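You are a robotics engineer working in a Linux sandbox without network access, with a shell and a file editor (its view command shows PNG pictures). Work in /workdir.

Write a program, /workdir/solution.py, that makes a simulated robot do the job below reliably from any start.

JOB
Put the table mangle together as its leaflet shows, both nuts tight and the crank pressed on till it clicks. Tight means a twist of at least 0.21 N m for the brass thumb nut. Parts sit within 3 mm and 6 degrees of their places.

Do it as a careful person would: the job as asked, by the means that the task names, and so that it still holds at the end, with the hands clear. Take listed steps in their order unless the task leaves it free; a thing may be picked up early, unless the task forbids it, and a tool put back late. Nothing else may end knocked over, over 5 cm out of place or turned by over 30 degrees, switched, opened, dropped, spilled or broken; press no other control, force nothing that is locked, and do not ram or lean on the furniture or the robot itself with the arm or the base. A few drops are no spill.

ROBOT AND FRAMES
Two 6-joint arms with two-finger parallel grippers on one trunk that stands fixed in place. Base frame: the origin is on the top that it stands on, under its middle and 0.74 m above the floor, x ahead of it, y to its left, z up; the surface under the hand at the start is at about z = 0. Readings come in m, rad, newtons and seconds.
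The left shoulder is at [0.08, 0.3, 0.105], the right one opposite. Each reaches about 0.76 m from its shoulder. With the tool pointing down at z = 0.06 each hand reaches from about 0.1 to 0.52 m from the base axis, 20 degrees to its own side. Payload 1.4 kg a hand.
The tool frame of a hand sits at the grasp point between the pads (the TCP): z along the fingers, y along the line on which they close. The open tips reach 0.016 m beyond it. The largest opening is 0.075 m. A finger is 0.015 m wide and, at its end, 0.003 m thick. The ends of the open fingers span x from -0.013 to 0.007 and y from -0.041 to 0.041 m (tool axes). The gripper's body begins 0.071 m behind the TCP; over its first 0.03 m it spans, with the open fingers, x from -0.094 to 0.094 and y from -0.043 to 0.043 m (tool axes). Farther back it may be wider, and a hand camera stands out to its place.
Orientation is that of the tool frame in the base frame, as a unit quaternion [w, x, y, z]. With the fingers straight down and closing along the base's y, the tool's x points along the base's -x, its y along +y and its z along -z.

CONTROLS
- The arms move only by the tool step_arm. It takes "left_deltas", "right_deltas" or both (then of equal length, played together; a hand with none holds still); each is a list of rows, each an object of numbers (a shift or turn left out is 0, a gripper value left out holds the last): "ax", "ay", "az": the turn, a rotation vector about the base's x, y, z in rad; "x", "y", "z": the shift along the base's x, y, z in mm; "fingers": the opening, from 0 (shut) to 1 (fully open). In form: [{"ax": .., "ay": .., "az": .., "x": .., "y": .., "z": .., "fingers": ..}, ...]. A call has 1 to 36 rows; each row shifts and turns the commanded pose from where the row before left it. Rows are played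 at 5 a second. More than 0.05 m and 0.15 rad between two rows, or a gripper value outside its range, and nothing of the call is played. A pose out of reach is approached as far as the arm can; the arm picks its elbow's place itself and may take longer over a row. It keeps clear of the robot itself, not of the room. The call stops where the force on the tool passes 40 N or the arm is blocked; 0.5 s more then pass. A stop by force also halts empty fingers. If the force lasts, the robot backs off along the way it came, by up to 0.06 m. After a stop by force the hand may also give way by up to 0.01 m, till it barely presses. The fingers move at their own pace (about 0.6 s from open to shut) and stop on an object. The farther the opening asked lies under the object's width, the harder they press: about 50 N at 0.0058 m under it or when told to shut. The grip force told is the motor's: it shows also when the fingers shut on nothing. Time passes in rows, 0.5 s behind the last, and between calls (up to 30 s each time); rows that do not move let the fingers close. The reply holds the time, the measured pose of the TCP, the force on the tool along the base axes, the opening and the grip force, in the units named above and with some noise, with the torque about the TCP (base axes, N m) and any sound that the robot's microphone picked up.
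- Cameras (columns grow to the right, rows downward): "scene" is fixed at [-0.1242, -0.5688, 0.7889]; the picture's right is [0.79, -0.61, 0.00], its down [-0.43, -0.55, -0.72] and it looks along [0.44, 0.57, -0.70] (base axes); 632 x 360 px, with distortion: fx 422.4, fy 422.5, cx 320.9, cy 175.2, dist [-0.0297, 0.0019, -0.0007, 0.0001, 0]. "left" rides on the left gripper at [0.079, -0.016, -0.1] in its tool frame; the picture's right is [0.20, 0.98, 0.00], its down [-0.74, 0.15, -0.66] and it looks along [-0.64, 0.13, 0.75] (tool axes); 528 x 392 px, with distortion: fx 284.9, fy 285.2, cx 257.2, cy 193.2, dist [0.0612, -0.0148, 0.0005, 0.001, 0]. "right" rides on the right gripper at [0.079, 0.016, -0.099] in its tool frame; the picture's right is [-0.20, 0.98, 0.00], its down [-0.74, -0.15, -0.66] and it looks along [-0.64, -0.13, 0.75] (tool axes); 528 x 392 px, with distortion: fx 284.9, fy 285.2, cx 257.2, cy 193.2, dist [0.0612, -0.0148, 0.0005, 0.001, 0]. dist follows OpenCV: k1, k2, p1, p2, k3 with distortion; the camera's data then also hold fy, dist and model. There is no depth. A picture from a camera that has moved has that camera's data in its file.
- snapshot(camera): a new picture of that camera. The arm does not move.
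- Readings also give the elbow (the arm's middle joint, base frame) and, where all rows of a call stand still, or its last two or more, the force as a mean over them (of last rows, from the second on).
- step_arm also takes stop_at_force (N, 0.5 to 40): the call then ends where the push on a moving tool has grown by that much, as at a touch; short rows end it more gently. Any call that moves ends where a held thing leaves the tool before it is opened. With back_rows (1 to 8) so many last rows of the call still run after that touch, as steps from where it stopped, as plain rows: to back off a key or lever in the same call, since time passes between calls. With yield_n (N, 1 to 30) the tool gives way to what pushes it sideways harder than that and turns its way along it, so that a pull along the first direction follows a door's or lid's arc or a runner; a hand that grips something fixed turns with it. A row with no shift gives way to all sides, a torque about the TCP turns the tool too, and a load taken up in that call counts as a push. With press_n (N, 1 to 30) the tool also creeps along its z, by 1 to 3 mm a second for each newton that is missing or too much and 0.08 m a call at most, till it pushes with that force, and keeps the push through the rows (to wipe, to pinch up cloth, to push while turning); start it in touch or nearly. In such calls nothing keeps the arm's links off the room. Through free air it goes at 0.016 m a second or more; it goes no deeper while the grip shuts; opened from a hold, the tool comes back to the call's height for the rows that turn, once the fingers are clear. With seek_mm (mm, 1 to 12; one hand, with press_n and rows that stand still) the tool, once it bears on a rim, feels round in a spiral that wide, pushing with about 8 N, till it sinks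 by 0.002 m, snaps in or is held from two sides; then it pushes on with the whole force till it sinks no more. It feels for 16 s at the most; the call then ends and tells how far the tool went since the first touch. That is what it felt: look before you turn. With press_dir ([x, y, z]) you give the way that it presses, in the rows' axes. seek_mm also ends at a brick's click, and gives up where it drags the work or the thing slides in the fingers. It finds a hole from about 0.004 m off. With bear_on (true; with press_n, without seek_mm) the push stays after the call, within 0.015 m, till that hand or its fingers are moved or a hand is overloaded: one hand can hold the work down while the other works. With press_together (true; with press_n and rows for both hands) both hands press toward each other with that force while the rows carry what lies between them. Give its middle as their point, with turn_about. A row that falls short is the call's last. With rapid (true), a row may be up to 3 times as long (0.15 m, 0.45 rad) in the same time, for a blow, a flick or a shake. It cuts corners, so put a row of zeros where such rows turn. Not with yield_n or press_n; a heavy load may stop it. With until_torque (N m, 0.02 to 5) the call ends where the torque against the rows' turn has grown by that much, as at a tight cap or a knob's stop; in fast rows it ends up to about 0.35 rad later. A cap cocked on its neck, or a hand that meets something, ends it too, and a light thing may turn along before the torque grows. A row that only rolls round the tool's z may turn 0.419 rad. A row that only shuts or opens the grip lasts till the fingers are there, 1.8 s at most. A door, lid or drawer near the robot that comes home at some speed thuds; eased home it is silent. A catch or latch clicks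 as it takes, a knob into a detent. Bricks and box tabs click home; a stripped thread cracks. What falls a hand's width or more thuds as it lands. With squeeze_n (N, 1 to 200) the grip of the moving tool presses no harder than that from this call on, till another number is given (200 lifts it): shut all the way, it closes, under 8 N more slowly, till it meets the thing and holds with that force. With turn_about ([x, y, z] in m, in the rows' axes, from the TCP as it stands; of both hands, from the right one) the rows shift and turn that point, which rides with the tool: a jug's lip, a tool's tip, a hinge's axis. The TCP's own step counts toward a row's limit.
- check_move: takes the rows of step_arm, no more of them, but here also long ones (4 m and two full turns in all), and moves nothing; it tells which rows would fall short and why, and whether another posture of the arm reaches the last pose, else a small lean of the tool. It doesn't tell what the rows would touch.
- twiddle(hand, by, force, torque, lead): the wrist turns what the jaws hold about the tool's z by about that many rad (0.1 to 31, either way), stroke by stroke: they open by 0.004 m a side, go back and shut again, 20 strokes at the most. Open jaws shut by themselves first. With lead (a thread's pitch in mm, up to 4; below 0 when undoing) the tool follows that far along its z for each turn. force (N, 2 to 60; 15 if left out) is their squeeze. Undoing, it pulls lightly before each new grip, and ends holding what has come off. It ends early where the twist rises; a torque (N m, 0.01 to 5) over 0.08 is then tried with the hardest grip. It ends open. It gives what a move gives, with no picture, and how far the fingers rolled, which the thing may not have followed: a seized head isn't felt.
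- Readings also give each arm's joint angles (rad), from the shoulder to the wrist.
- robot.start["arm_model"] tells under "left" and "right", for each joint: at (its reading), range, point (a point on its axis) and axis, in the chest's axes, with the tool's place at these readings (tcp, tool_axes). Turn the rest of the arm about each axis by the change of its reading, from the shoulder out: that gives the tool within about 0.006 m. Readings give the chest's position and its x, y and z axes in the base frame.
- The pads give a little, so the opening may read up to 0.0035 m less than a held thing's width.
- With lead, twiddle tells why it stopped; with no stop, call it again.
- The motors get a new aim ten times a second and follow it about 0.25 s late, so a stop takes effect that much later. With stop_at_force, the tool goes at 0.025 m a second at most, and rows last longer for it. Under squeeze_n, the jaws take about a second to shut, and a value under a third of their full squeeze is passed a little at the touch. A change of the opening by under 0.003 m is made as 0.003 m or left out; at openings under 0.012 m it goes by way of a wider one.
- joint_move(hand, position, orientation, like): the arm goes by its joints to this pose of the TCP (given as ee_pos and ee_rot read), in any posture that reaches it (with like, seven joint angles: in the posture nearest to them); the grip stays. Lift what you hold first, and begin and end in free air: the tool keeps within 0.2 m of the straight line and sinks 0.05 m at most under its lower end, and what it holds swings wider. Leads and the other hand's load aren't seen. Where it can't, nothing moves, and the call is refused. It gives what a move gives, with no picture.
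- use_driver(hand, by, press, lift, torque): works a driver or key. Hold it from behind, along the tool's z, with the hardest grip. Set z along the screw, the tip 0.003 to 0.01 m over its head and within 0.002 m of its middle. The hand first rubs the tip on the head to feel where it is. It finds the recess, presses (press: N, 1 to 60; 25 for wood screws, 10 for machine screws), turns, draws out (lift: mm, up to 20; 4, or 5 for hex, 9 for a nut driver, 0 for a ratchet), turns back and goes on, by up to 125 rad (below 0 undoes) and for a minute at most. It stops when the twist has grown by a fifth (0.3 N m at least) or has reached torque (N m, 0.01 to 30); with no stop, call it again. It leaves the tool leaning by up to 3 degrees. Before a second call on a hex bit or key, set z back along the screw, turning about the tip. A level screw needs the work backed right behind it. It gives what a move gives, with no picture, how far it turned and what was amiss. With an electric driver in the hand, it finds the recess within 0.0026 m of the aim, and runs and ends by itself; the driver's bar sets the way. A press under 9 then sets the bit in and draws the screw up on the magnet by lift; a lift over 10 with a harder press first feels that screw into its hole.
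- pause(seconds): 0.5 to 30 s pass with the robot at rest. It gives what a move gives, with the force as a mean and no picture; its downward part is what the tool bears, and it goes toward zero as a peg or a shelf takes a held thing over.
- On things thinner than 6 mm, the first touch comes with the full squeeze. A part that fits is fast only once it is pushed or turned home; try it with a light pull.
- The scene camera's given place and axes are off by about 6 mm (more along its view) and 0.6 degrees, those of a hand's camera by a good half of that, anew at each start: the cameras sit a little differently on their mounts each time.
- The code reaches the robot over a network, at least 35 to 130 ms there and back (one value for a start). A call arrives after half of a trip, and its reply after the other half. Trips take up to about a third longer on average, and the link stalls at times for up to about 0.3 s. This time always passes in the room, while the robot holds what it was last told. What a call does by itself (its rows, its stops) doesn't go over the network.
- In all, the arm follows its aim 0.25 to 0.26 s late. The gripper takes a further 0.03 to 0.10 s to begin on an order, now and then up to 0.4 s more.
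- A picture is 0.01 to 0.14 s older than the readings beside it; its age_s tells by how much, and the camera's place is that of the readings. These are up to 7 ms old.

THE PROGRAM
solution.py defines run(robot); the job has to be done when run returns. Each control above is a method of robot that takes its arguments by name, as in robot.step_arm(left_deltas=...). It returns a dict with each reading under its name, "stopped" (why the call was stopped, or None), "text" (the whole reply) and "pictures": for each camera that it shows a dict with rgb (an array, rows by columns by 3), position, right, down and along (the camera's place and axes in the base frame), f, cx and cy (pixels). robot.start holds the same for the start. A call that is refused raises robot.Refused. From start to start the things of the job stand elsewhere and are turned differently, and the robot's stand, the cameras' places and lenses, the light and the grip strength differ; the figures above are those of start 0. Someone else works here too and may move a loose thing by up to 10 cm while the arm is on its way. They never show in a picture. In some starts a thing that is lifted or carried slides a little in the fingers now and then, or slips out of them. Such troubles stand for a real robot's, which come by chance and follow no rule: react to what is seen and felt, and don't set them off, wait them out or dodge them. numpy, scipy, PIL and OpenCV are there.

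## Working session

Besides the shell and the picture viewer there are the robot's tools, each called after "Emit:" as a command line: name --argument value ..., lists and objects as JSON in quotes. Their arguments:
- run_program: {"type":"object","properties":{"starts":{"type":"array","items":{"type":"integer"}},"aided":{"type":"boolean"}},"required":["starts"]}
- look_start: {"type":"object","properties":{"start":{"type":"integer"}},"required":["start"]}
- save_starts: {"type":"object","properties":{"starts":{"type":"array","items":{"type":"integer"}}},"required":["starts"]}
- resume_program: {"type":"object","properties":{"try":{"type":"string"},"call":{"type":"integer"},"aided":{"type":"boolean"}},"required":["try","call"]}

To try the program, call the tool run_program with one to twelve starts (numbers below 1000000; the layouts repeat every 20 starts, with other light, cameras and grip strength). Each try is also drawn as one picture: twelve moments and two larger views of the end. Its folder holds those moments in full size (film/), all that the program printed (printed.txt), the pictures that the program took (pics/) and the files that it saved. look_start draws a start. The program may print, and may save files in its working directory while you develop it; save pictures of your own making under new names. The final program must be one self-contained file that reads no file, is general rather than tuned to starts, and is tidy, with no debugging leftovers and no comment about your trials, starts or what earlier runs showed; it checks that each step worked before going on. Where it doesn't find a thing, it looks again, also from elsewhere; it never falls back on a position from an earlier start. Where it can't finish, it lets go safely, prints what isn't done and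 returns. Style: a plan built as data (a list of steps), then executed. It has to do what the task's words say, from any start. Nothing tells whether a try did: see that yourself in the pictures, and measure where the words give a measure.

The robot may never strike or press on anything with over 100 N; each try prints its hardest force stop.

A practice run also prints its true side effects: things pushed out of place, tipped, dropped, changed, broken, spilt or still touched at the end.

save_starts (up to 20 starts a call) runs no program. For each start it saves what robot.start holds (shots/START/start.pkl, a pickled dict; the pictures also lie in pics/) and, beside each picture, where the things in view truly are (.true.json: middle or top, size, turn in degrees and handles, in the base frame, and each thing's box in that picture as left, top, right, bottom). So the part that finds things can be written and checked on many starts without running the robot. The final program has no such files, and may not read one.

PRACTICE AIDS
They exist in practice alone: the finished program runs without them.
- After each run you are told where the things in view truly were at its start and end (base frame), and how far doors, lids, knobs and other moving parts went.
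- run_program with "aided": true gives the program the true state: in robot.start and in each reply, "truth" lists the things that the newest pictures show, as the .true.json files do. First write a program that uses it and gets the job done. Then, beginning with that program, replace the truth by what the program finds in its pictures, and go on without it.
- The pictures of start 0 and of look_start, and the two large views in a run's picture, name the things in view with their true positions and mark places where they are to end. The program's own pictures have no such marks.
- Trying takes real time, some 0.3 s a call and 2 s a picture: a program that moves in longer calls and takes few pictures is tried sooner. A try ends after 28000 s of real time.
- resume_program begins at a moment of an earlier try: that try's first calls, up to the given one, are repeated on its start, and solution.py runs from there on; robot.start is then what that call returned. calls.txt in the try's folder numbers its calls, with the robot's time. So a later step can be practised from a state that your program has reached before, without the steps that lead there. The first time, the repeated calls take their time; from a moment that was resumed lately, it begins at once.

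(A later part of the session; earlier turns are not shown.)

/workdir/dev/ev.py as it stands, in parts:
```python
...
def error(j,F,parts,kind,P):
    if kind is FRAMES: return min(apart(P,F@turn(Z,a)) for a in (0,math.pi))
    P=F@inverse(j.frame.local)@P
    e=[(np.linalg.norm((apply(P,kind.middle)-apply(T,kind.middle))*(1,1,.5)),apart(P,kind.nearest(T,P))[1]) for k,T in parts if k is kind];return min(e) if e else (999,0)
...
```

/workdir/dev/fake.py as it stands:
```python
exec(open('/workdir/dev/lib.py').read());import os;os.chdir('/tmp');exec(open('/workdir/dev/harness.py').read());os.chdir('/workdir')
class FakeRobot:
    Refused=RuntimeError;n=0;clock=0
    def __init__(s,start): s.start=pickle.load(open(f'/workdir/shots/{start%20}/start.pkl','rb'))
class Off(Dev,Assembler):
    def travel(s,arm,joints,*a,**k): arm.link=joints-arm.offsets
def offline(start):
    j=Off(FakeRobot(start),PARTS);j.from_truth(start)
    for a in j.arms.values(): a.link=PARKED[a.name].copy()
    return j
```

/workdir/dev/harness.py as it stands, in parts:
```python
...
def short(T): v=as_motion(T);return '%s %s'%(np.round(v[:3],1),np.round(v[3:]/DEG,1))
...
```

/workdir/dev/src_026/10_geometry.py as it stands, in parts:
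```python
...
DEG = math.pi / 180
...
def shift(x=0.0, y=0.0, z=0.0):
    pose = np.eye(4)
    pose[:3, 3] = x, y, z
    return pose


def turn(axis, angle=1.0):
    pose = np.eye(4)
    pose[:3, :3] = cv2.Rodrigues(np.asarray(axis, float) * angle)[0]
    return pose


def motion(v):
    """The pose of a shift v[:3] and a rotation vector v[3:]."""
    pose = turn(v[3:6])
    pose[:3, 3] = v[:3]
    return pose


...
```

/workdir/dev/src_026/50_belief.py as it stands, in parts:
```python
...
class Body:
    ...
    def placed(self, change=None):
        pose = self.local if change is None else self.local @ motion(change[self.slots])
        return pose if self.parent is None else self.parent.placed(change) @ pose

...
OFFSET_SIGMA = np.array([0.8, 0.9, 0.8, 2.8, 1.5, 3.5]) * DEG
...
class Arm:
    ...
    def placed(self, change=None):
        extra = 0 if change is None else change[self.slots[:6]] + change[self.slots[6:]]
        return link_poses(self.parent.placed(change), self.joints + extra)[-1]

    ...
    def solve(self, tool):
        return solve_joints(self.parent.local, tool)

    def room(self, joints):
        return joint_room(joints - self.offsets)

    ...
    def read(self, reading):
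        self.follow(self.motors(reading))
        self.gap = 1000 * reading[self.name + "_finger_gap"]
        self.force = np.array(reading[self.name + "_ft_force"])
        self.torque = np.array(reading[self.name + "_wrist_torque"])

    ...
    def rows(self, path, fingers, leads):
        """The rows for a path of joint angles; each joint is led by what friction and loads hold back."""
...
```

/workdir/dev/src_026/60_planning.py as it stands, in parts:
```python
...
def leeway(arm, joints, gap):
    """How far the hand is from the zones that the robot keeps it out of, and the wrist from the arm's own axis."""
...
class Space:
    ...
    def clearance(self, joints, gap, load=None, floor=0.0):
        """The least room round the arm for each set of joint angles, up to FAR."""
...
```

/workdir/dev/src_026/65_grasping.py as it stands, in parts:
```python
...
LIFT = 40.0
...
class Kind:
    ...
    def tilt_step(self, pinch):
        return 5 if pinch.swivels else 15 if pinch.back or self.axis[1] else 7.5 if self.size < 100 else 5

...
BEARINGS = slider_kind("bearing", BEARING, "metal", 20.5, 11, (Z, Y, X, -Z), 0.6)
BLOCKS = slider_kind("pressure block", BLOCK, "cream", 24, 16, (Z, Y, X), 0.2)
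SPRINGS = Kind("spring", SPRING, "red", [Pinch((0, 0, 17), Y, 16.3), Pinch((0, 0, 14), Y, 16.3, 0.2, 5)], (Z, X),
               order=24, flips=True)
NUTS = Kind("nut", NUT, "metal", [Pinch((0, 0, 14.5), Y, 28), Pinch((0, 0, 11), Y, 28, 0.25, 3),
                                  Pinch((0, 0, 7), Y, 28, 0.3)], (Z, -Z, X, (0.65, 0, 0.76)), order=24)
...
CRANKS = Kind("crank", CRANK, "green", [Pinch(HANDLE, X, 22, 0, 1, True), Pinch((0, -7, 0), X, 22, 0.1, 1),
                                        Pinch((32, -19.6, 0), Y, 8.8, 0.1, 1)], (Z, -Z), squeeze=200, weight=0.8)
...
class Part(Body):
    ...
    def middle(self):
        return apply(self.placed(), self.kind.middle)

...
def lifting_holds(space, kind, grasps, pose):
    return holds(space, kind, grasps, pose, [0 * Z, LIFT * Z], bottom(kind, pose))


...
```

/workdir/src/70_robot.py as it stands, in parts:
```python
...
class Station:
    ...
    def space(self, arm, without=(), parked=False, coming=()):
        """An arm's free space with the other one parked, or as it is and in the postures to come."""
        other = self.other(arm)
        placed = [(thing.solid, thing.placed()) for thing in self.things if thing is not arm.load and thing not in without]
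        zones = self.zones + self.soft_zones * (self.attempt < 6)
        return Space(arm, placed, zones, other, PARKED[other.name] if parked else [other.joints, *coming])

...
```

```bash
cd /workdir; export OMP_NUM_THREADS=1; cat > /tmp/t.py <<'E'
exec(open('/workdir/dev/fake.py').read())
for s in (14,15,54,55):
    j=offline(s)
    if s>=20:
        for a in j.arms.values(): a.error[:6]=np.random.default_rng(s+len(a.name)*1000).normal(size=6)*OFFSET_SIGMA
    print(s,j.arms['right'].offsets/DEG)
    for part in [p for p in j.parts if p.kind is BEARINGS]:
        print('  ',short(part.placed()))
        for soft in (0,6):
            j.attempt=soft
            print('     ',soft,[len(lifting_holds(j.space(a,(part,),parked=True),BEARINGS,dict(enumerate(BEARINGS.grasps)),part.placed())) for a in j.arms.values()])
        arm=j.arms['right'];sp=j.space(arm,(part,),parked=True);rows=[]
        for gi,g in enumerate(BEARINGS.grasps):
            for P in part.placed()@BEARINGS.alike:
                q=np.array([arm.solve(shift(z=d)@P@g.tool) for d in (0,20,LIFT)])
                r=arm.room(q)
                if r.min()>-0.1: rows.append((min(r.min()*100,sp.clearance(q,g.width+15,floor=0).min()),gi,g.width,int(np.degrees(np.arccos(-(P@g.tool)[2,2]))),r.round(2),sp.clearance(q,g.width+15).round(1),leeway(arm,q,g.width+15).round(1)))
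        for r in sorted(rows,key=lambda r:-r[0])[:4]: print('        ',r[1:])
E
python3 /tmp/t.py
```

```text
14 [0. 0. 0. 0. 0. 0.]
   [ 154. -305.    0.] [  -0.   -0. -119.]
      0 [0, 6]
      6 [0, 8]
         (182, 27, 30, array([0.36, 0.27, 0.18]), array([6.9, 6.7, 3.8]), array([ 7.6, 17.7, 27.3]))
         (158, 27, 30, array([0.36, 0.27, 0.18]), array([6.9, 6.7, 3.8]), array([ 7.6, 17.7, 27.3]))
         (51, 15, 22, array([0.41, 0.31, 0.21]), array([4.1, 5.9, 2.1]), array([4.1, 6.5, 5.3]))
         (3, 15, 22, array([0.41, 0.31, 0.21]), array([4.1, 5.9, 2.1]), array([4.1, 6.5, 5.3]))
   [ 258. -258.    4.] [ 0.  0. -1.]
      0 [2, 36]
      6 [2, 36]
         (0, 15, 0, array([0.59, 0.51, 0.43]), array([17.5, 35.5, 40. ]), array([37.7, 39.6, 46.2]))
         (48, 15, 0, array([0.59, 0.51, 0.43]), array([17.5, 35.5, 40. ]), array([37.7, 39.6, 46.2]))
         (47, 15, 7, array([0.69, 0.6 , 0.52]), array([16.8, 25.7, 30.1]), array([25.6, 25.7, 30.1]))
         (95, 15, 7, array([0.69, 0.6 , 0.52]), array([16.8, 25.7, 30.1]), array([25.6, 25.7, 30.1]))
15 [0. 0. 0. 0. 0. 0.]
   [ 148. -294.    0.] [ 0.  0. 57.]
      0 [0, 2]
      6 [0, 2]
         (157, 27, 15, array([0.44, 0.34, 0.25]), array([ 5.4, 11.8,  8.2]), array([ 5.4, 11.8,  8.2]))
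         (181, 27, 15, array([0.44, 0.34, 0.25]), array([ 5.4, 11.8,  8.2]), array([ 5.4, 11.8,  8.2]))
         (158, 27, 30, array([0.37, 0.28, 0.19]), array([-4.3, 10.8,  7.8]), array([ 9.4, 19.2, 16.6]))
         (182, 27, 30, array([0.37, 0.28, 0.19]), array([-4.3, 10.8,  7.8]), array([ 9.4, 19.2, 16.6]))
   [ 207. -362.    0.] [ 0.  0. -7.]
      0 [0, 18]
      6 [0, 20]
         (2, 15, 14, array([0.44, 0.35, 0.27]), array([12.1, 18.4, 14.5]), array([16.9, 24.1, 36. ]))
         (50, 15, 14, array([0.44, 0.35, 0.27]), array([12.1, 18.4, 14.5]), array([16.9, 24.1, 36. ]))
         (51, 15, 22, array([0.36, 0.27, 0.19]), array([11.6, 18.4, 16.8]), array([35.5, 42.5, 53.3]))
         (3, 15, 22, array([0.36, 0.27, 0.19]), array([11.6, 18.4, 16.8]), array([35.5, 42.5, 53.3]))
54 [ 0.48 -0.61 -0.81 -3.36  0.95  3.84]
   [ 154. -305.    0.] [  -0.   -0. -119.]
      0 [0, 0]
      6 [0, 2]
         (182, 27, 30, array([0.3 , 0.21, 0.12]), array([3.9, 6.7, 3.8]), array([ 3.9, 18.3, 10.7]))
         (158, 27, 30, array([0.3 , 0.21, 0.12]), array([3.9, 6.7, 3.8]), array([ 3.9, 18.3, 10.7]))
         (98, 15, 29, array([0.35, 0.25, 0.15]), array([ 5.9,  0.2, -3.4]), array([ 5.9,  0.2, -1.1]))
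         (122, 15, 29, array([0.35, 0.25, 0.15]), array([ 5.9,  0.2, -3.4]), array([ 5.9,  0.2, -1.1]))
   [ 258. -258.    4.] [ 0.  0. -1.]
      0 [2, 26]
      6 [2, 26]
         (0, 15, 0, array([0.54, 0.45, 0.37]), array([17.5, 27.8, 37.3]), array([23.4, 27.8, 37.3]))
         (48, 15, 0, array([0.54, 0.45, 0.37]), array([17.5, 27.8, 37.3]), array([23.4, 27.8, 37.3]))
         (1, 15, 7, array([0.44, 0.35, 0.27]), array([16.8, 32.8, 40. ]), array([40.5, 46.8, 56.9]))
         (49, 15, 7, array([0.44, 0.35, 0.27]), array([16.8, 32.8, 40. ]), array([40.5, 46.8, 56.9]))
55 [ 1.28  1.33  0.22  5.65 -2.5   2.9 ]
   [ 148. -294.    0.] [ 0.  0. 57.]
      0 [0, 0]
      6 [0, 0]
         (157, 27, 15, array([0.54, 0.44, 0.35]), array([-2.3, -0.2,  9.8]), array([-2.3, -0.2,  9.8]))
         (181, 27, 15, array([0.54, 0.44, 0.35]), array([-2.3, -0.2,  9.8]), array([-2.3, -0.2,  9.8]))
         (180, 27, 0, array([0.44, 0.47, 0.38]), array([-3.6, -2.5,  0.2]), array([-2.8, -2.5,  6.7]))
         (156, 27, 0, array([0.44, 0.47, 0.38]), array([-3.6, -2.5,  0.2]), array([-2.8, -2.5,  6.7]))
   [ 207. -362.    0.] [ 0.  0. -7.]
      0 [0, 22]
      6 [0, 26]
         (2, 15, 14, array([0.54, 0.45, 0.37]), array([12.1, 18.4, 14.5]), array([26.3, 28.7, 36.4]))
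         (50, 15, 14, array([0.54, 0.45, 0.37]), array([12.1, 18.4, 14.5]), array([26.3, 28.7, 36.4]))
         (49, 15, 7, array([0.62, 0.53, 0.44]), array([11.8, 12.8, 14.4]), array([11.8, 12.8, 20.3]))
         (1, 15, 7, array([0.62, 0.53, 0.44]), array([11.8, 12.8, 14.4]), array([11.8, 12.8, 20.3]))
```

```bash
cd /workdir; export OMP_NUM_THREADS=1; sed -i 's/        return 5 if pinch.swivels else 15 if pinch.back or self.axis\[1\] else 7.5 if self.size < 100 else 5/        return 5 if pinch.swivels else 15 if self.axis[1] else 7.5 if self.size < 100 else 5/' src/65_grasping.py; grep -n "OFFSET_SIGMA\|BASE_SIGMA" src/50_belief.py; sed -n '/class Arm/,/def read/p' src/50_belief.py; cat > /tmp/t.py <<'E'
exec(open('/workdir/dev/fake.py').read())
print([(k.name,len(k.grasps)) for k in (BEARINGS,BLOCKS,SPRINGS,NUTS,CRANKS)])
for s in range(20):
    j=offline(s)
    for part in [p for p in j.parts if p.kind is BEARINGS]:
        d=np.linalg.norm(part.middle[:2]-(60,-300))
        if d>140: continue
        res=[]
        for r in range(30):
            for a in j.arms.values(): a.error[:6]=np.random.default_rng(r+s*100).normal(size=6)*OFFSET_SIGMA
            j.attempt=6
            res.append(len(lifting_holds(j.space(j.arms['right'],(part,),parked=True),BEARINGS,dict(enumerate(BEARINGS.grasps)),shift(*np.random.default_rng(r).normal(size=2)*3)@part.placed())))
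        print(s,short(part.placed()),int(d),sorted(res)[:16],flush=True)
E
python3 /tmp/t.py
```

```text
89:OFFSET_SIGMA = np.array([0.8, 0.9, 0.8, 2.8, 1.5, 3.5]) * DEG
114:        belief.add(self, np.r_[OFFSET_SIGMA, SLACK_SIGMA])
class Arm:
    """An arm, and as a body of the belief its tool frame.

    Joint angles are the true ones; only `aim` and `link` are in the motors' terms.
    """

    def __init__(self, hand, belief, reading):
        self.name, self.belief = hand, belief
        self.load = self.grasp = self.escape = None
        self.parent = belief.add(Body("base", None, arm_base(hand)), sigmas((14, 9, 7), (0.35, 0.65, 0.5)))
        self.error = np.zeros(12)
        belief.add(self, np.r_[OFFSET_SIGMA, SLACK_SIGMA])
        self.camera = belief.add(Body("camera", None, camera_mount(hand), self), sigmas((2.5, 2.5, 3.5), 0.25))
        self.link = self.motors(reading)
        self.aim, self.push = link_poses(arm_base(hand), self.link)[-1], np.zeros(6)
        self.bias, self.band, self.weight, self.weighs_at = np.zeros(6), FRICTION.copy(), 0.0, np.zeros(3)
        self.drive_doubt = np.diag(np.square(np.r_[np.full(6, 0.2 * DEG), 0.3 * FRICTION, 0]))
        self.gap, self.gains = FULL_GAP, []
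        self.read(reading)
        belief.learn(belief.slope(None, self)[:3], np.eye(3) / TOOL_SIGMA ** 2, np.zeros(3))

    @property
    def offsets(self):
        return self.error[:6] + self.error[6:]

    @property
    def joints(self):
        return self.link + self.offsets

    @property
    def solid(self):
        return fingers_solid(round(self.gap, 1))

    @property
    def burden(self):
        """Points on the load, in the tool's frame."""
        return None if self.load is None else apply(self.load.local, self.load.kind.load)

    def placed(self, change=None):
        extra = 0 if change is None else change[self.slots[:6]] + change[self.slots[6:]]
        return link_poses(self.parent.placed(change), self.joints + extra)[-1]

    def correct(self, change):
        self.error = self.error + change

    def solve(self, tool):
        return solve_joints(self.parent.local, tool)

    def room(self, joints):
        return joint_room(joints - self.offsets)

    def motors(self, reading):
        w, x, y, z = reading[self.name + "_ee_rot"]
        pose = shift(*1000 * np.array(reading[self.name + "_ee_pos"]))
        pose[:3, :3] = Rotation.from_quat([x, y, z, w]).as_matrix()
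        return solve_joints(arm_base(self.name), pose)

    def read(self, reading):
[('bearing', 288), ('pressure block', 288), ('spring', 192), ('nut', 288), ('crank', 136)]
5 [ 161. -303.    0.] [  -0.   -0. -150.] 101 [2, 4, 4, 4, 6, 6, 6, 8, 8, 8, 8, 8, 8, 10, 10, 10]
6 [ 154. -276.    0.] [  0.   0. 167.] 97 [0, 0, 2, 2, 4, 6, 6, 8, 8, 8, 8, 10, 10, 10, 12, 12]
7 [ 145. -227.    0.] [  0.   0. -73.] 112 [4, 6, 6, 8, 10, 10, 10, 12, 12, 14, 18, 18, 22, 22, 24, 24]
7 [ 123. -177.    0.] [  -0.   -0. -124.] 138 [8, 8, 10, 12, 12, 14, 14, 16, 18, 18, 18, 20, 20, 22, 22, 22]
11 [ 156. -339.    0.] [ 0.  0. 52.] 103 [10, 12, 12, 12, 12, 12, 14, 14, 14, 16, 16, 16, 18, 18, 18, 18]
14 [ 154. -305.    0.] [  -0.   -0. -119.] 94 [2, 4, 4, 4, 4, 6, 6, 6, 6, 6, 8, 8, 8, 8, 8, 8]
15 [ 148. -294.    0.] [ 0.  0. 57.] 88 [0, 0, 0, 0, 0, 0, 0, 0, 0, 0, 0, 0, 2, 2, 4, 4]
18 [ 102. -426.    0.] [ 0.  0. 86.] 132 [2, 2, 10, 12, 14, 18, 20, 20, 20, 20, 20, 24, 24, 26, 26, 28]
```

```bash
cd /workdir; export OMP_NUM_THREADS=1; sed -n 1,86p src/50_belief.py | grep -v "^$" | sed -n 20,75p; cat > /tmp/t.py <<'E'
exec(open('/workdir/dev/fake.py').read())
G=dict(enumerate(BEARINGS.grasps))
for s in (6,15,18):
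    j=offline(s);arm=j.arms['right'];C=j.belief.covariance
    idx=np.r_[arm.parent.slots,arm.slots[:6]];Cs=C[np.ix_(idx,idx)];base=arm.parent.local.copy()
    bs=sorted([p for p in j.parts if p.kind is BEARINGS],key=lambda p:np.linalg.norm(p.middle[:2]-(60,-300)));part=bs[0];j.things.remove(bs[1])
    res={k:[] for k in (0,10,20)}
    for r in range(30):
        v=np.random.default_rng(r).multivariate_normal(np.zeros(12),Cs);arm.parent.local=base@motion(v[:6]);arm.error[:6]=v[6:]
        j.attempt=6;sp=j.space(arm,(part,),parked=True)
        for k in res: res[k].append(max(len(lifting_holds(sp,BEARINGS,G,part.placed()@turn(Z,sg*k*DEG))) for sg in ((1,-1) if k else (1,))))
    print(s,short(part.placed()))
    for k in res: print('   ',k,sorted(res[k])[:16],flush=True)
E
python3 /tmp/t.py
```

```text
class Belief:
    def __init__(self):
        self.bodies, self.covariance = [], np.zeros((0, 0))
    def add(self, body, sigma):
        known = len(self.covariance)
        body.slots = np.arange(known, known + len(sigma))
        self.bodies.append(body)
        self.covariance = np.pad(self.covariance, (0, len(sigma)))
        self.loosen(body.slots, sigma)
        return body
    def loosen(self, slots, sigma, keep=1.0):
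        """Keep a share of the present errors and add new ones."""
        self.covariance[slots] *= keep
        self.covariance[:, slots] *= keep
        self.covariance[slots, slots] += np.square(sigma)
    def assume(self, body, parent, local):
        """Take a body to be exactly at a pose on a parent."""
        body.parent, body.local = parent, local
        self.loosen(body.slots, np.zeros(6), keep=0.0)
    def widen(self, body, covariance):
        self.covariance[np.ix_(body.slots, body.slots)] += covariance
    def slope(self, a, b):
        """How the pose of b, seen from a, changes with each error."""
        size = len(self.covariance)
        slope, back = np.zeros((6, size)), inverse(relative(a, b))
        for body in set(lineage(a)) ^ set(lineage(b)):
            for slot in body.slots:
                step = back @ relative(a, b, 1e-6 * (np.arange(size) == slot))
                slope[:, slot] = 1e6 * np.r_[step[:3, 3], step[2, 1], step[0, 2], step[1, 0]]
        return slope
    def doubt(self, a, b):
        slope = self.slope(a, b)
        return slope @ self.covariance @ slope.T
    def learn(self, slope, information, evidence):
        """Take in a measurement of slope @ errors, given in information form."""
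        cross = self.covariance @ slope.T
        gain = cross @ np.linalg.inv(np.eye(len(slope)) + information @ slope @ cross)
        change = gain @ evidence
        self.covariance = self.covariance - gain @ information @ cross.T
        self.covariance = (self.covariance + self.covariance.T) / 2
        for body in self.bodies:
            body.correct(change[body.slots])
# ----------------------------------------------------------------------------
# Driving an arm whose joints are springs with friction
6 [ 154. -276.    0.] [  0.   0. 167.]
    0 [0, 0, 0, 0, 0, 0, 0, 2, 4, 8, 8, 12, 12, 12, 12, 12]
    10 [0, 8, 8, 12, 14, 18, 18, 18, 18, 20, 20, 20, 20, 20, 22, 22]
    20 [0, 16, 16, 16, 16, 20, 20, 20, 20, 20, 20, 20, 20, 20, 20, 20]
15 [ 148. -294.    0.] [ 0.  0. 57.]
    0 [0, 0, 0, 0, 0, 0, 2, 2, 2, 6, 6, 6, 8, 8, 8, 8]
    10 [0, 0, 4, 4, 4, 6, 6, 6, 6, 6, 8, 8, 8, 8, 8, 8]
    20 [0, 0, 0, 2, 2, 4, 4, 4, 4, 4, 4, 4, 4, 6, 6, 6]
18 [ 102. -426.    0.] [ 0.  0. 86.]
    0 [12, 12, 20, 20, 20, 22, 26, 26, 28, 30, 30, 30, 30, 32, 32, 32]
    10 [24, 28, 30, 30, 32, 32, 34, 34, 34, 36, 38, 38, 38, 38, 38, 38]
    20 [18, 18, 22, 24, 24, 26, 30, 32, 32, 34, 34, 34, 36, 36, 36, 38]
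```

```bash
cd /workdir; export OMP_NUM_THREADS=1; cat > /tmp/t.py <<'E'
exec(open('/workdir/dev/fake.py').read())
G=dict(enumerate(BEARINGS.grasps))
for s in (6,15):
    j=offline(s);arm=j.arms['right'];C=j.belief.covariance
    idx=np.r_[arm.parent.slots,arm.slots[:6]];Cs=C[np.ix_(idx,idx)];base=arm.parent.local.copy()
    bs=sorted([p for p in j.parts if p.kind is BEARINGS],key=lambda p:np.linalg.norm(p.middle[:2]-(60,-300)));part=bs[0];j.things.remove(bs[1])
    for r in range(30):
        v=np.random.default_rng(r).multivariate_normal(np.zeros(12),Cs);arm.parent.local=base@motion(v[:6]);arm.error[:6]=v[6:]
        j.attempt=6;sp=j.space(arm,(part,),parked=True)
        if lifting_holds(sp,BEARINGS,G,part.placed()): continue
        rows=[]
        for gi,g in G.items():
            for P in part.placed()@BEARINGS.alike:
                q=np.array([arm.solve(shift(z=d)@P@g.tool) for d in (0,20,LIFT)]);rm=arm.room(q)
                if rm.min()>0: rows.append((min(rm.min()*100-4.5,sp.clearance(q,g.width+15,floor=0).min()),g.width,int(np.degrees(np.arccos(-(P@g.tool)[2,2]))),rm.round(2),sp.clearance(q,g.width+15).round(1),leeway(arm,q,g.width+15).round(1)))
        print(s,'base',v[:3].round(0),'off',(v[6:]/DEG).round(1))
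        for r in sorted(rows,key=lambda r:-r[0])[:4:2]: print('        ',*r[1:])
E
python3 /tmp/t.py; grep -h "   arm right" runs/02[56]_*/log.txt | cut -c1-100
```

```text
6 base [8. 8. 1.] off [-0.9  1.1  0.2  2.9  1.   0.4]
         15 37 [0.37 0.28 0.19] [-0.5  2.1 -0. ] [13.3 20.  31.9]
         15 37 [0.35 0.26 0.18] [ 4.8 -0.1 -1.3] [11.5 20.  31.8]
6 base [17.  9.  6.] off [ 0.3  1.1  2.   0.2  0.3 -2.1]
         15 37 [0.35 0.26 0.18] [-0.5 -0.3 -4.4] [14.5 21.5 30. ]
         15 29 [0.4  0.3  0.21] [ 2.   0.7 -5. ] [ 2.  11.  25.4]
6 base [11.  5.  3.] off [ 0.1 -0.4  0.8  1.8  0.6  0.4]
         15 37 [0.37 0.28 0.19] [-0.5  3.   0.1] [14.6 20.9 32.4]
         15 29 [0.41 0.32 0.23] [ 1.5  3.8 -0.6] [ 1.5  9.6 23.2]
6 base [13.  6. -3.] off [ 0.7  1.4 -0.4  2.9  1.2 -2.5]
         15 14 [0.46 0.37 0.27] [-0.4  4.1 -1.5] [-0.4  6.3 16.7]
         15 37 [0.36 0.27 0.18] [-0.5 -0.4 -1.8] [13.3 21.3 27.6]
6 base [ 4.  7. -4.] off [ 0.3  1.2  0.2  3.5  1.3 -4.6]
         15 37 [0.34 0.25 0.16] [ 4.2 -0.3 -0.1] [23.5 31.3 33.5]
         15 37 [0.35 0.27 0.18] [-0.5  1.7  1. ] [25.1 31.4 39.2]
6 base [14.  8.  6.] off [ 0.1 -0.1 -0.2  4.2 -1.9 -2.8]
         15 37 [0.42 0.33 0.24] [-0.5 -0.3 -4.2] [ 9.5 12.3 21.8]
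         15 29 [0.47 0.37 0.28] [-1.8  0.6 -4.9] [-1.8  1.7 13. ]
6 base [18. 19. -8.] off [-1.3  0.3  0.3  5.4  1.3  3.1]
         15 45 [0.32 0.23 0.15] [-5.9 -9.6 -7.8] [13.8 21.4 32.3]
         15 37 [0.38 0.29 0.2 ] [ -3.1  -9.3 -10. ] [ 1.   9.5 23.4]
15 base [8. 9. 1.] off [-0.9  1.1  0.2  2.9  1.   0.4]
         27 37 [0.38 0.29 0.2 ] [ 4.   2.  -0.6] [ 8.5 15.9 26.2]
         27 30 [0.42 0.33 0.24] [-1.   3.3 -0.6] [-1.   7.9 22.2]
15 base [17.  9.  6.] off [ 0.3  1.1  2.   0.2  0.3 -2.1]
         27 22 [0.43 0.33 0.24] [-2.6  3.7 -3.5] [-1.5  7.7  9.9]
         27 30 [0.4  0.31 0.21] [ 0.7  1.1 -5. ] [ 0.7 10.1 14.8]
15 base [11.  5.  3.] off [ 0.1 -0.4  0.8  1.8  0.6  0.4]
         27 30 [0.42 0.32 0.23] [-0.3  4.4 -0.3] [-0.3  8.2 18.7]
         27 37 [0.38 0.29 0.2 ] [ 4.   2.6 -0.8] [ 8.9 16.  22.8]
15 base [13.  6. -3.] off [ 0.7  1.4 -0.5  2.9  1.2 -2.5]
         27 15 [0.45 0.35 0.26] [-0.3  4.2  0.4] [0.  5.7 4.6]
         27 22 [0.43 0.33 0.24] [ 2.8  2.3 -2. ] [ 2.8 11.3  8.4]
15 base [14.  8.  6.] off [ 0.1 -0.1 -0.2  4.2 -1.9 -2.8]
         27 22 [0.5  0.4  0.31] [-3.2 -0.5 -3.7] [-3.2 -0.5 10.3]
         27 30 [0.47 0.38 0.28] [-2.6  0.8 -5.1] [-2.6  1.  12.5]
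15 base [18. 19. -8.] off [-1.3  0.3  0.3  5.4  1.3  3.1]
         27 37 [0.39 0.3  0.21] [ -2.7  -9.1 -10.1] [-2.7  6.5 21.1]
         27 45 [0.35 0.26 0.17] [-10.6  -7.8  -7.5] [12.2 18.3 29. ]
   arm right [ 0.06  0.48  0.14  3.82  0.59 -0.95] [15.6  3.2 -0.9] [ 0.1 -0.3  0. ] mount [-1.   0.
   arm right [-0.11  1.01  0.19 -1.44 -0.08  0.45] [-3.7 -0.3  1.3] [ 0.  -1.1 -0. ] mount [ 1.   1.
   arm right [-0.23  0.5   0.58 -2.91 -0.11 -3.17] [-7.3  3.3  4.7] [-0.2 -0.6 -0.1] mount [-0.7 -0.
   arm right [-0.07  0.29 -0.34 -3.22 -0.03 -0.01] [-10.5   0.1   2. ] [-0.2 -0.2 -0. ] mount [ 0.1 
   arm right [-0.34  0.35  0.01 -0.89 -1.21 -0.46] [-4.2 -2.1  1.2] [-0.3 -0.5 -0.1] mount [-2.2  4.
   arm right [-0.36  1.01  0.31 -2.75 -1.82 -4.44] [-8.  -1.2  3.7] [-0.2 -1.  -0.1] mount [-0.9  1.
   arm right [-0.28  0.51  0.2   1.42 -1.02  1.59] [ 9.1 -1.4 -1.2] [-0.1 -0.8 -0.1] mount [-2.6  2.
   arm right [-0.24  0.72 -0.34  0.77 -0.82 -2.8 ] [ 4.   0.7 -0.7] [-0.3 -0.8 -0.1] mount [ 0.3  1.
   arm right [-0.14  1.37  0.45  1.02 -0.87 -0.5 ] [10.4 -0.4  0.7] [-0.3 -1.6 -0.1] mount [0.9 0.8 
   arm right [ 0.04  0.85  0.32 -1.04  0.76 -3.15] [-2.4  3.5  1.5] [-0. -1.  0.] mount [-0.6 -4.4  
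   arm right [ 0.19  0.68  0.    1.4   0.28 -5.15] [ 6.7  1.7 -1.6] [-0.1 -0.9  0.1] mount [ 0.1 -3.
   arm right [-0.29  0.47 -0.34 -3.84 -0.47  4.62] [-15.4  -5.2   2.1] [-0.1 -0.5 -0.1] mount [ 0.1 
   arm right [-0.09  0.51 -0.29  4.13  0.4  -1.14] [14.   3.4 -2.4] [-0.  -0.2 -0. ] mount [-0.6  0.
   arm right [-0.23  0.87  0.39 -2.75  0.07 -3.01] [-7.8  3.6  3.8] [-0.  -0.9 -0.1] mount [-0.5 -0.
   arm right [-0.49  0.94  0.68 -3.02 -1.89 -4.49] [-8.5 -0.3  4.6] [-0.3 -1.1 -0.2] mount [-0.8  1.
   arm right [-0.49  0.58  0.06  1.5  -0.99  1.52] [ 8.9 -0.3 -1.9] [-0.1 -0.8 -0.2] mount [-2.4  2.
   arm right [-0.12  1.06 -0.17  1.15 -0.19  1.11] [ 4.7 -0.7 -1. ] [-0.1 -1.2 -0. ] mount [-1.4  2.
   arm right [ 0.12  0.52 -0.18  1.38  0.55  2.44] [ 7.9  0.5 -1.1] [-0.3 -0.7  0. ] mount [ 0.3 -2.
   arm right [-0.23  1.05  0.57  2.12 -1.07 -0.89] [12.1 -1.2 -1. ] [-0.3 -1.4 -0.1] mount [ 0.5 -2.
   arm right [ 0.05  0.63  0.22 -4.05 -0.47  3.98] [-13.7  -5.1   4. ] [-0.3 -0.5  0. ] mount [ 2.1 
   arm right [ 0.04  0.25  0.11  2.67  0.95 -0.35] [11.2  1.3 -0.7] [-0.4 -0.3  0. ] mount [-1.2 -2.
   arm right [ 0.    0.66  0.02  1.72  0.34 -2.03] [ 9.2  2.3 -0.2] [-0.2 -0.7  0. ] mount [-0.9  1.
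   arm right [-0.64  0.71 -0.2  -0.93 -2.5  -0.12] [-3.5 -3.4  1.9] [-0.2 -0.7 -0.2] mount [-0.3  0.
   arm right [ 0.02  0.62  0.08  0.29  0.58 -1.42] [ 2.7  2.5 -0.6] [-0.2 -0.9  0. ] mount [-2.1  2.
```

```bash
cd /workdir && wc -l src/*.py && ls dev runs | head -120
```

```text
   298 src/10_geometry.py
    89 src/20_models.py
   260 src/30_vision.py
    57 src/35_table.py
   116 src/40_arm.py
   228 src/50_belief.py
   171 src/60_planning.py
   267 src/65_grasping.py
   229 src/70_robot.py
   417 src/75_finding.py
   396 src/80_handling.py
   163 src/85_fastening.py
    66 src/90_plan.py
  2757 total
dev:
ba0.py
bench.py
bev.py
bset.py
cams004.pkl
ck.py
cm.py
cm2.py
col.py
e1.py
e2.py
e3.py
e4.py
e5.py
ev.py
ev2.py
ev3.py
f2.py
f3.py
f4.py
f5.py
f6.py
fake.py
feas.py
final.py
fing.py
fr.pkl
fr.py
frfit.py
g1.py
gm.py
harness.py
hp.py
kc.pkl
kc.py
kc2.py
kin0.py
lay.py
lg.sh
lib.py
lm.py
m.py
main.py
mk.sh
models.py
mont.py
ov0.py
parts.py
rp.py
sf.py
sol_024.py
sol_025.py
sol_026.py
src_025b
src_026
ss.py
stf.py
sub.py
tri.py
truth.py
vl.py
x1.py
x2.py
x3.py
x4.py
x5.py
x6.py
x7.py
x8.py
xlib.py

runs:
002_start1
003_start0
004_start0
005_start0
006_start0
006_start2
006_start5
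006_start9
007_start1
008_start0
009_start0
010_start0
011_start0
012_start0
012_start2
012_start5
013_start0
013_start2
013_start5
013_start9
014_start0
014_start2
014_start9
015_start0
015_start6
016_start0
017_start1
017_start2
017_start4
017_start5
017_start7
017_start8
018_start1
018_start2
019_start2
019_start5
019_start7
019_start8
020_start0
020_start10
020_start12
020_start14
020_start15
020_start18
020_start3
020_start5
020_start6
```

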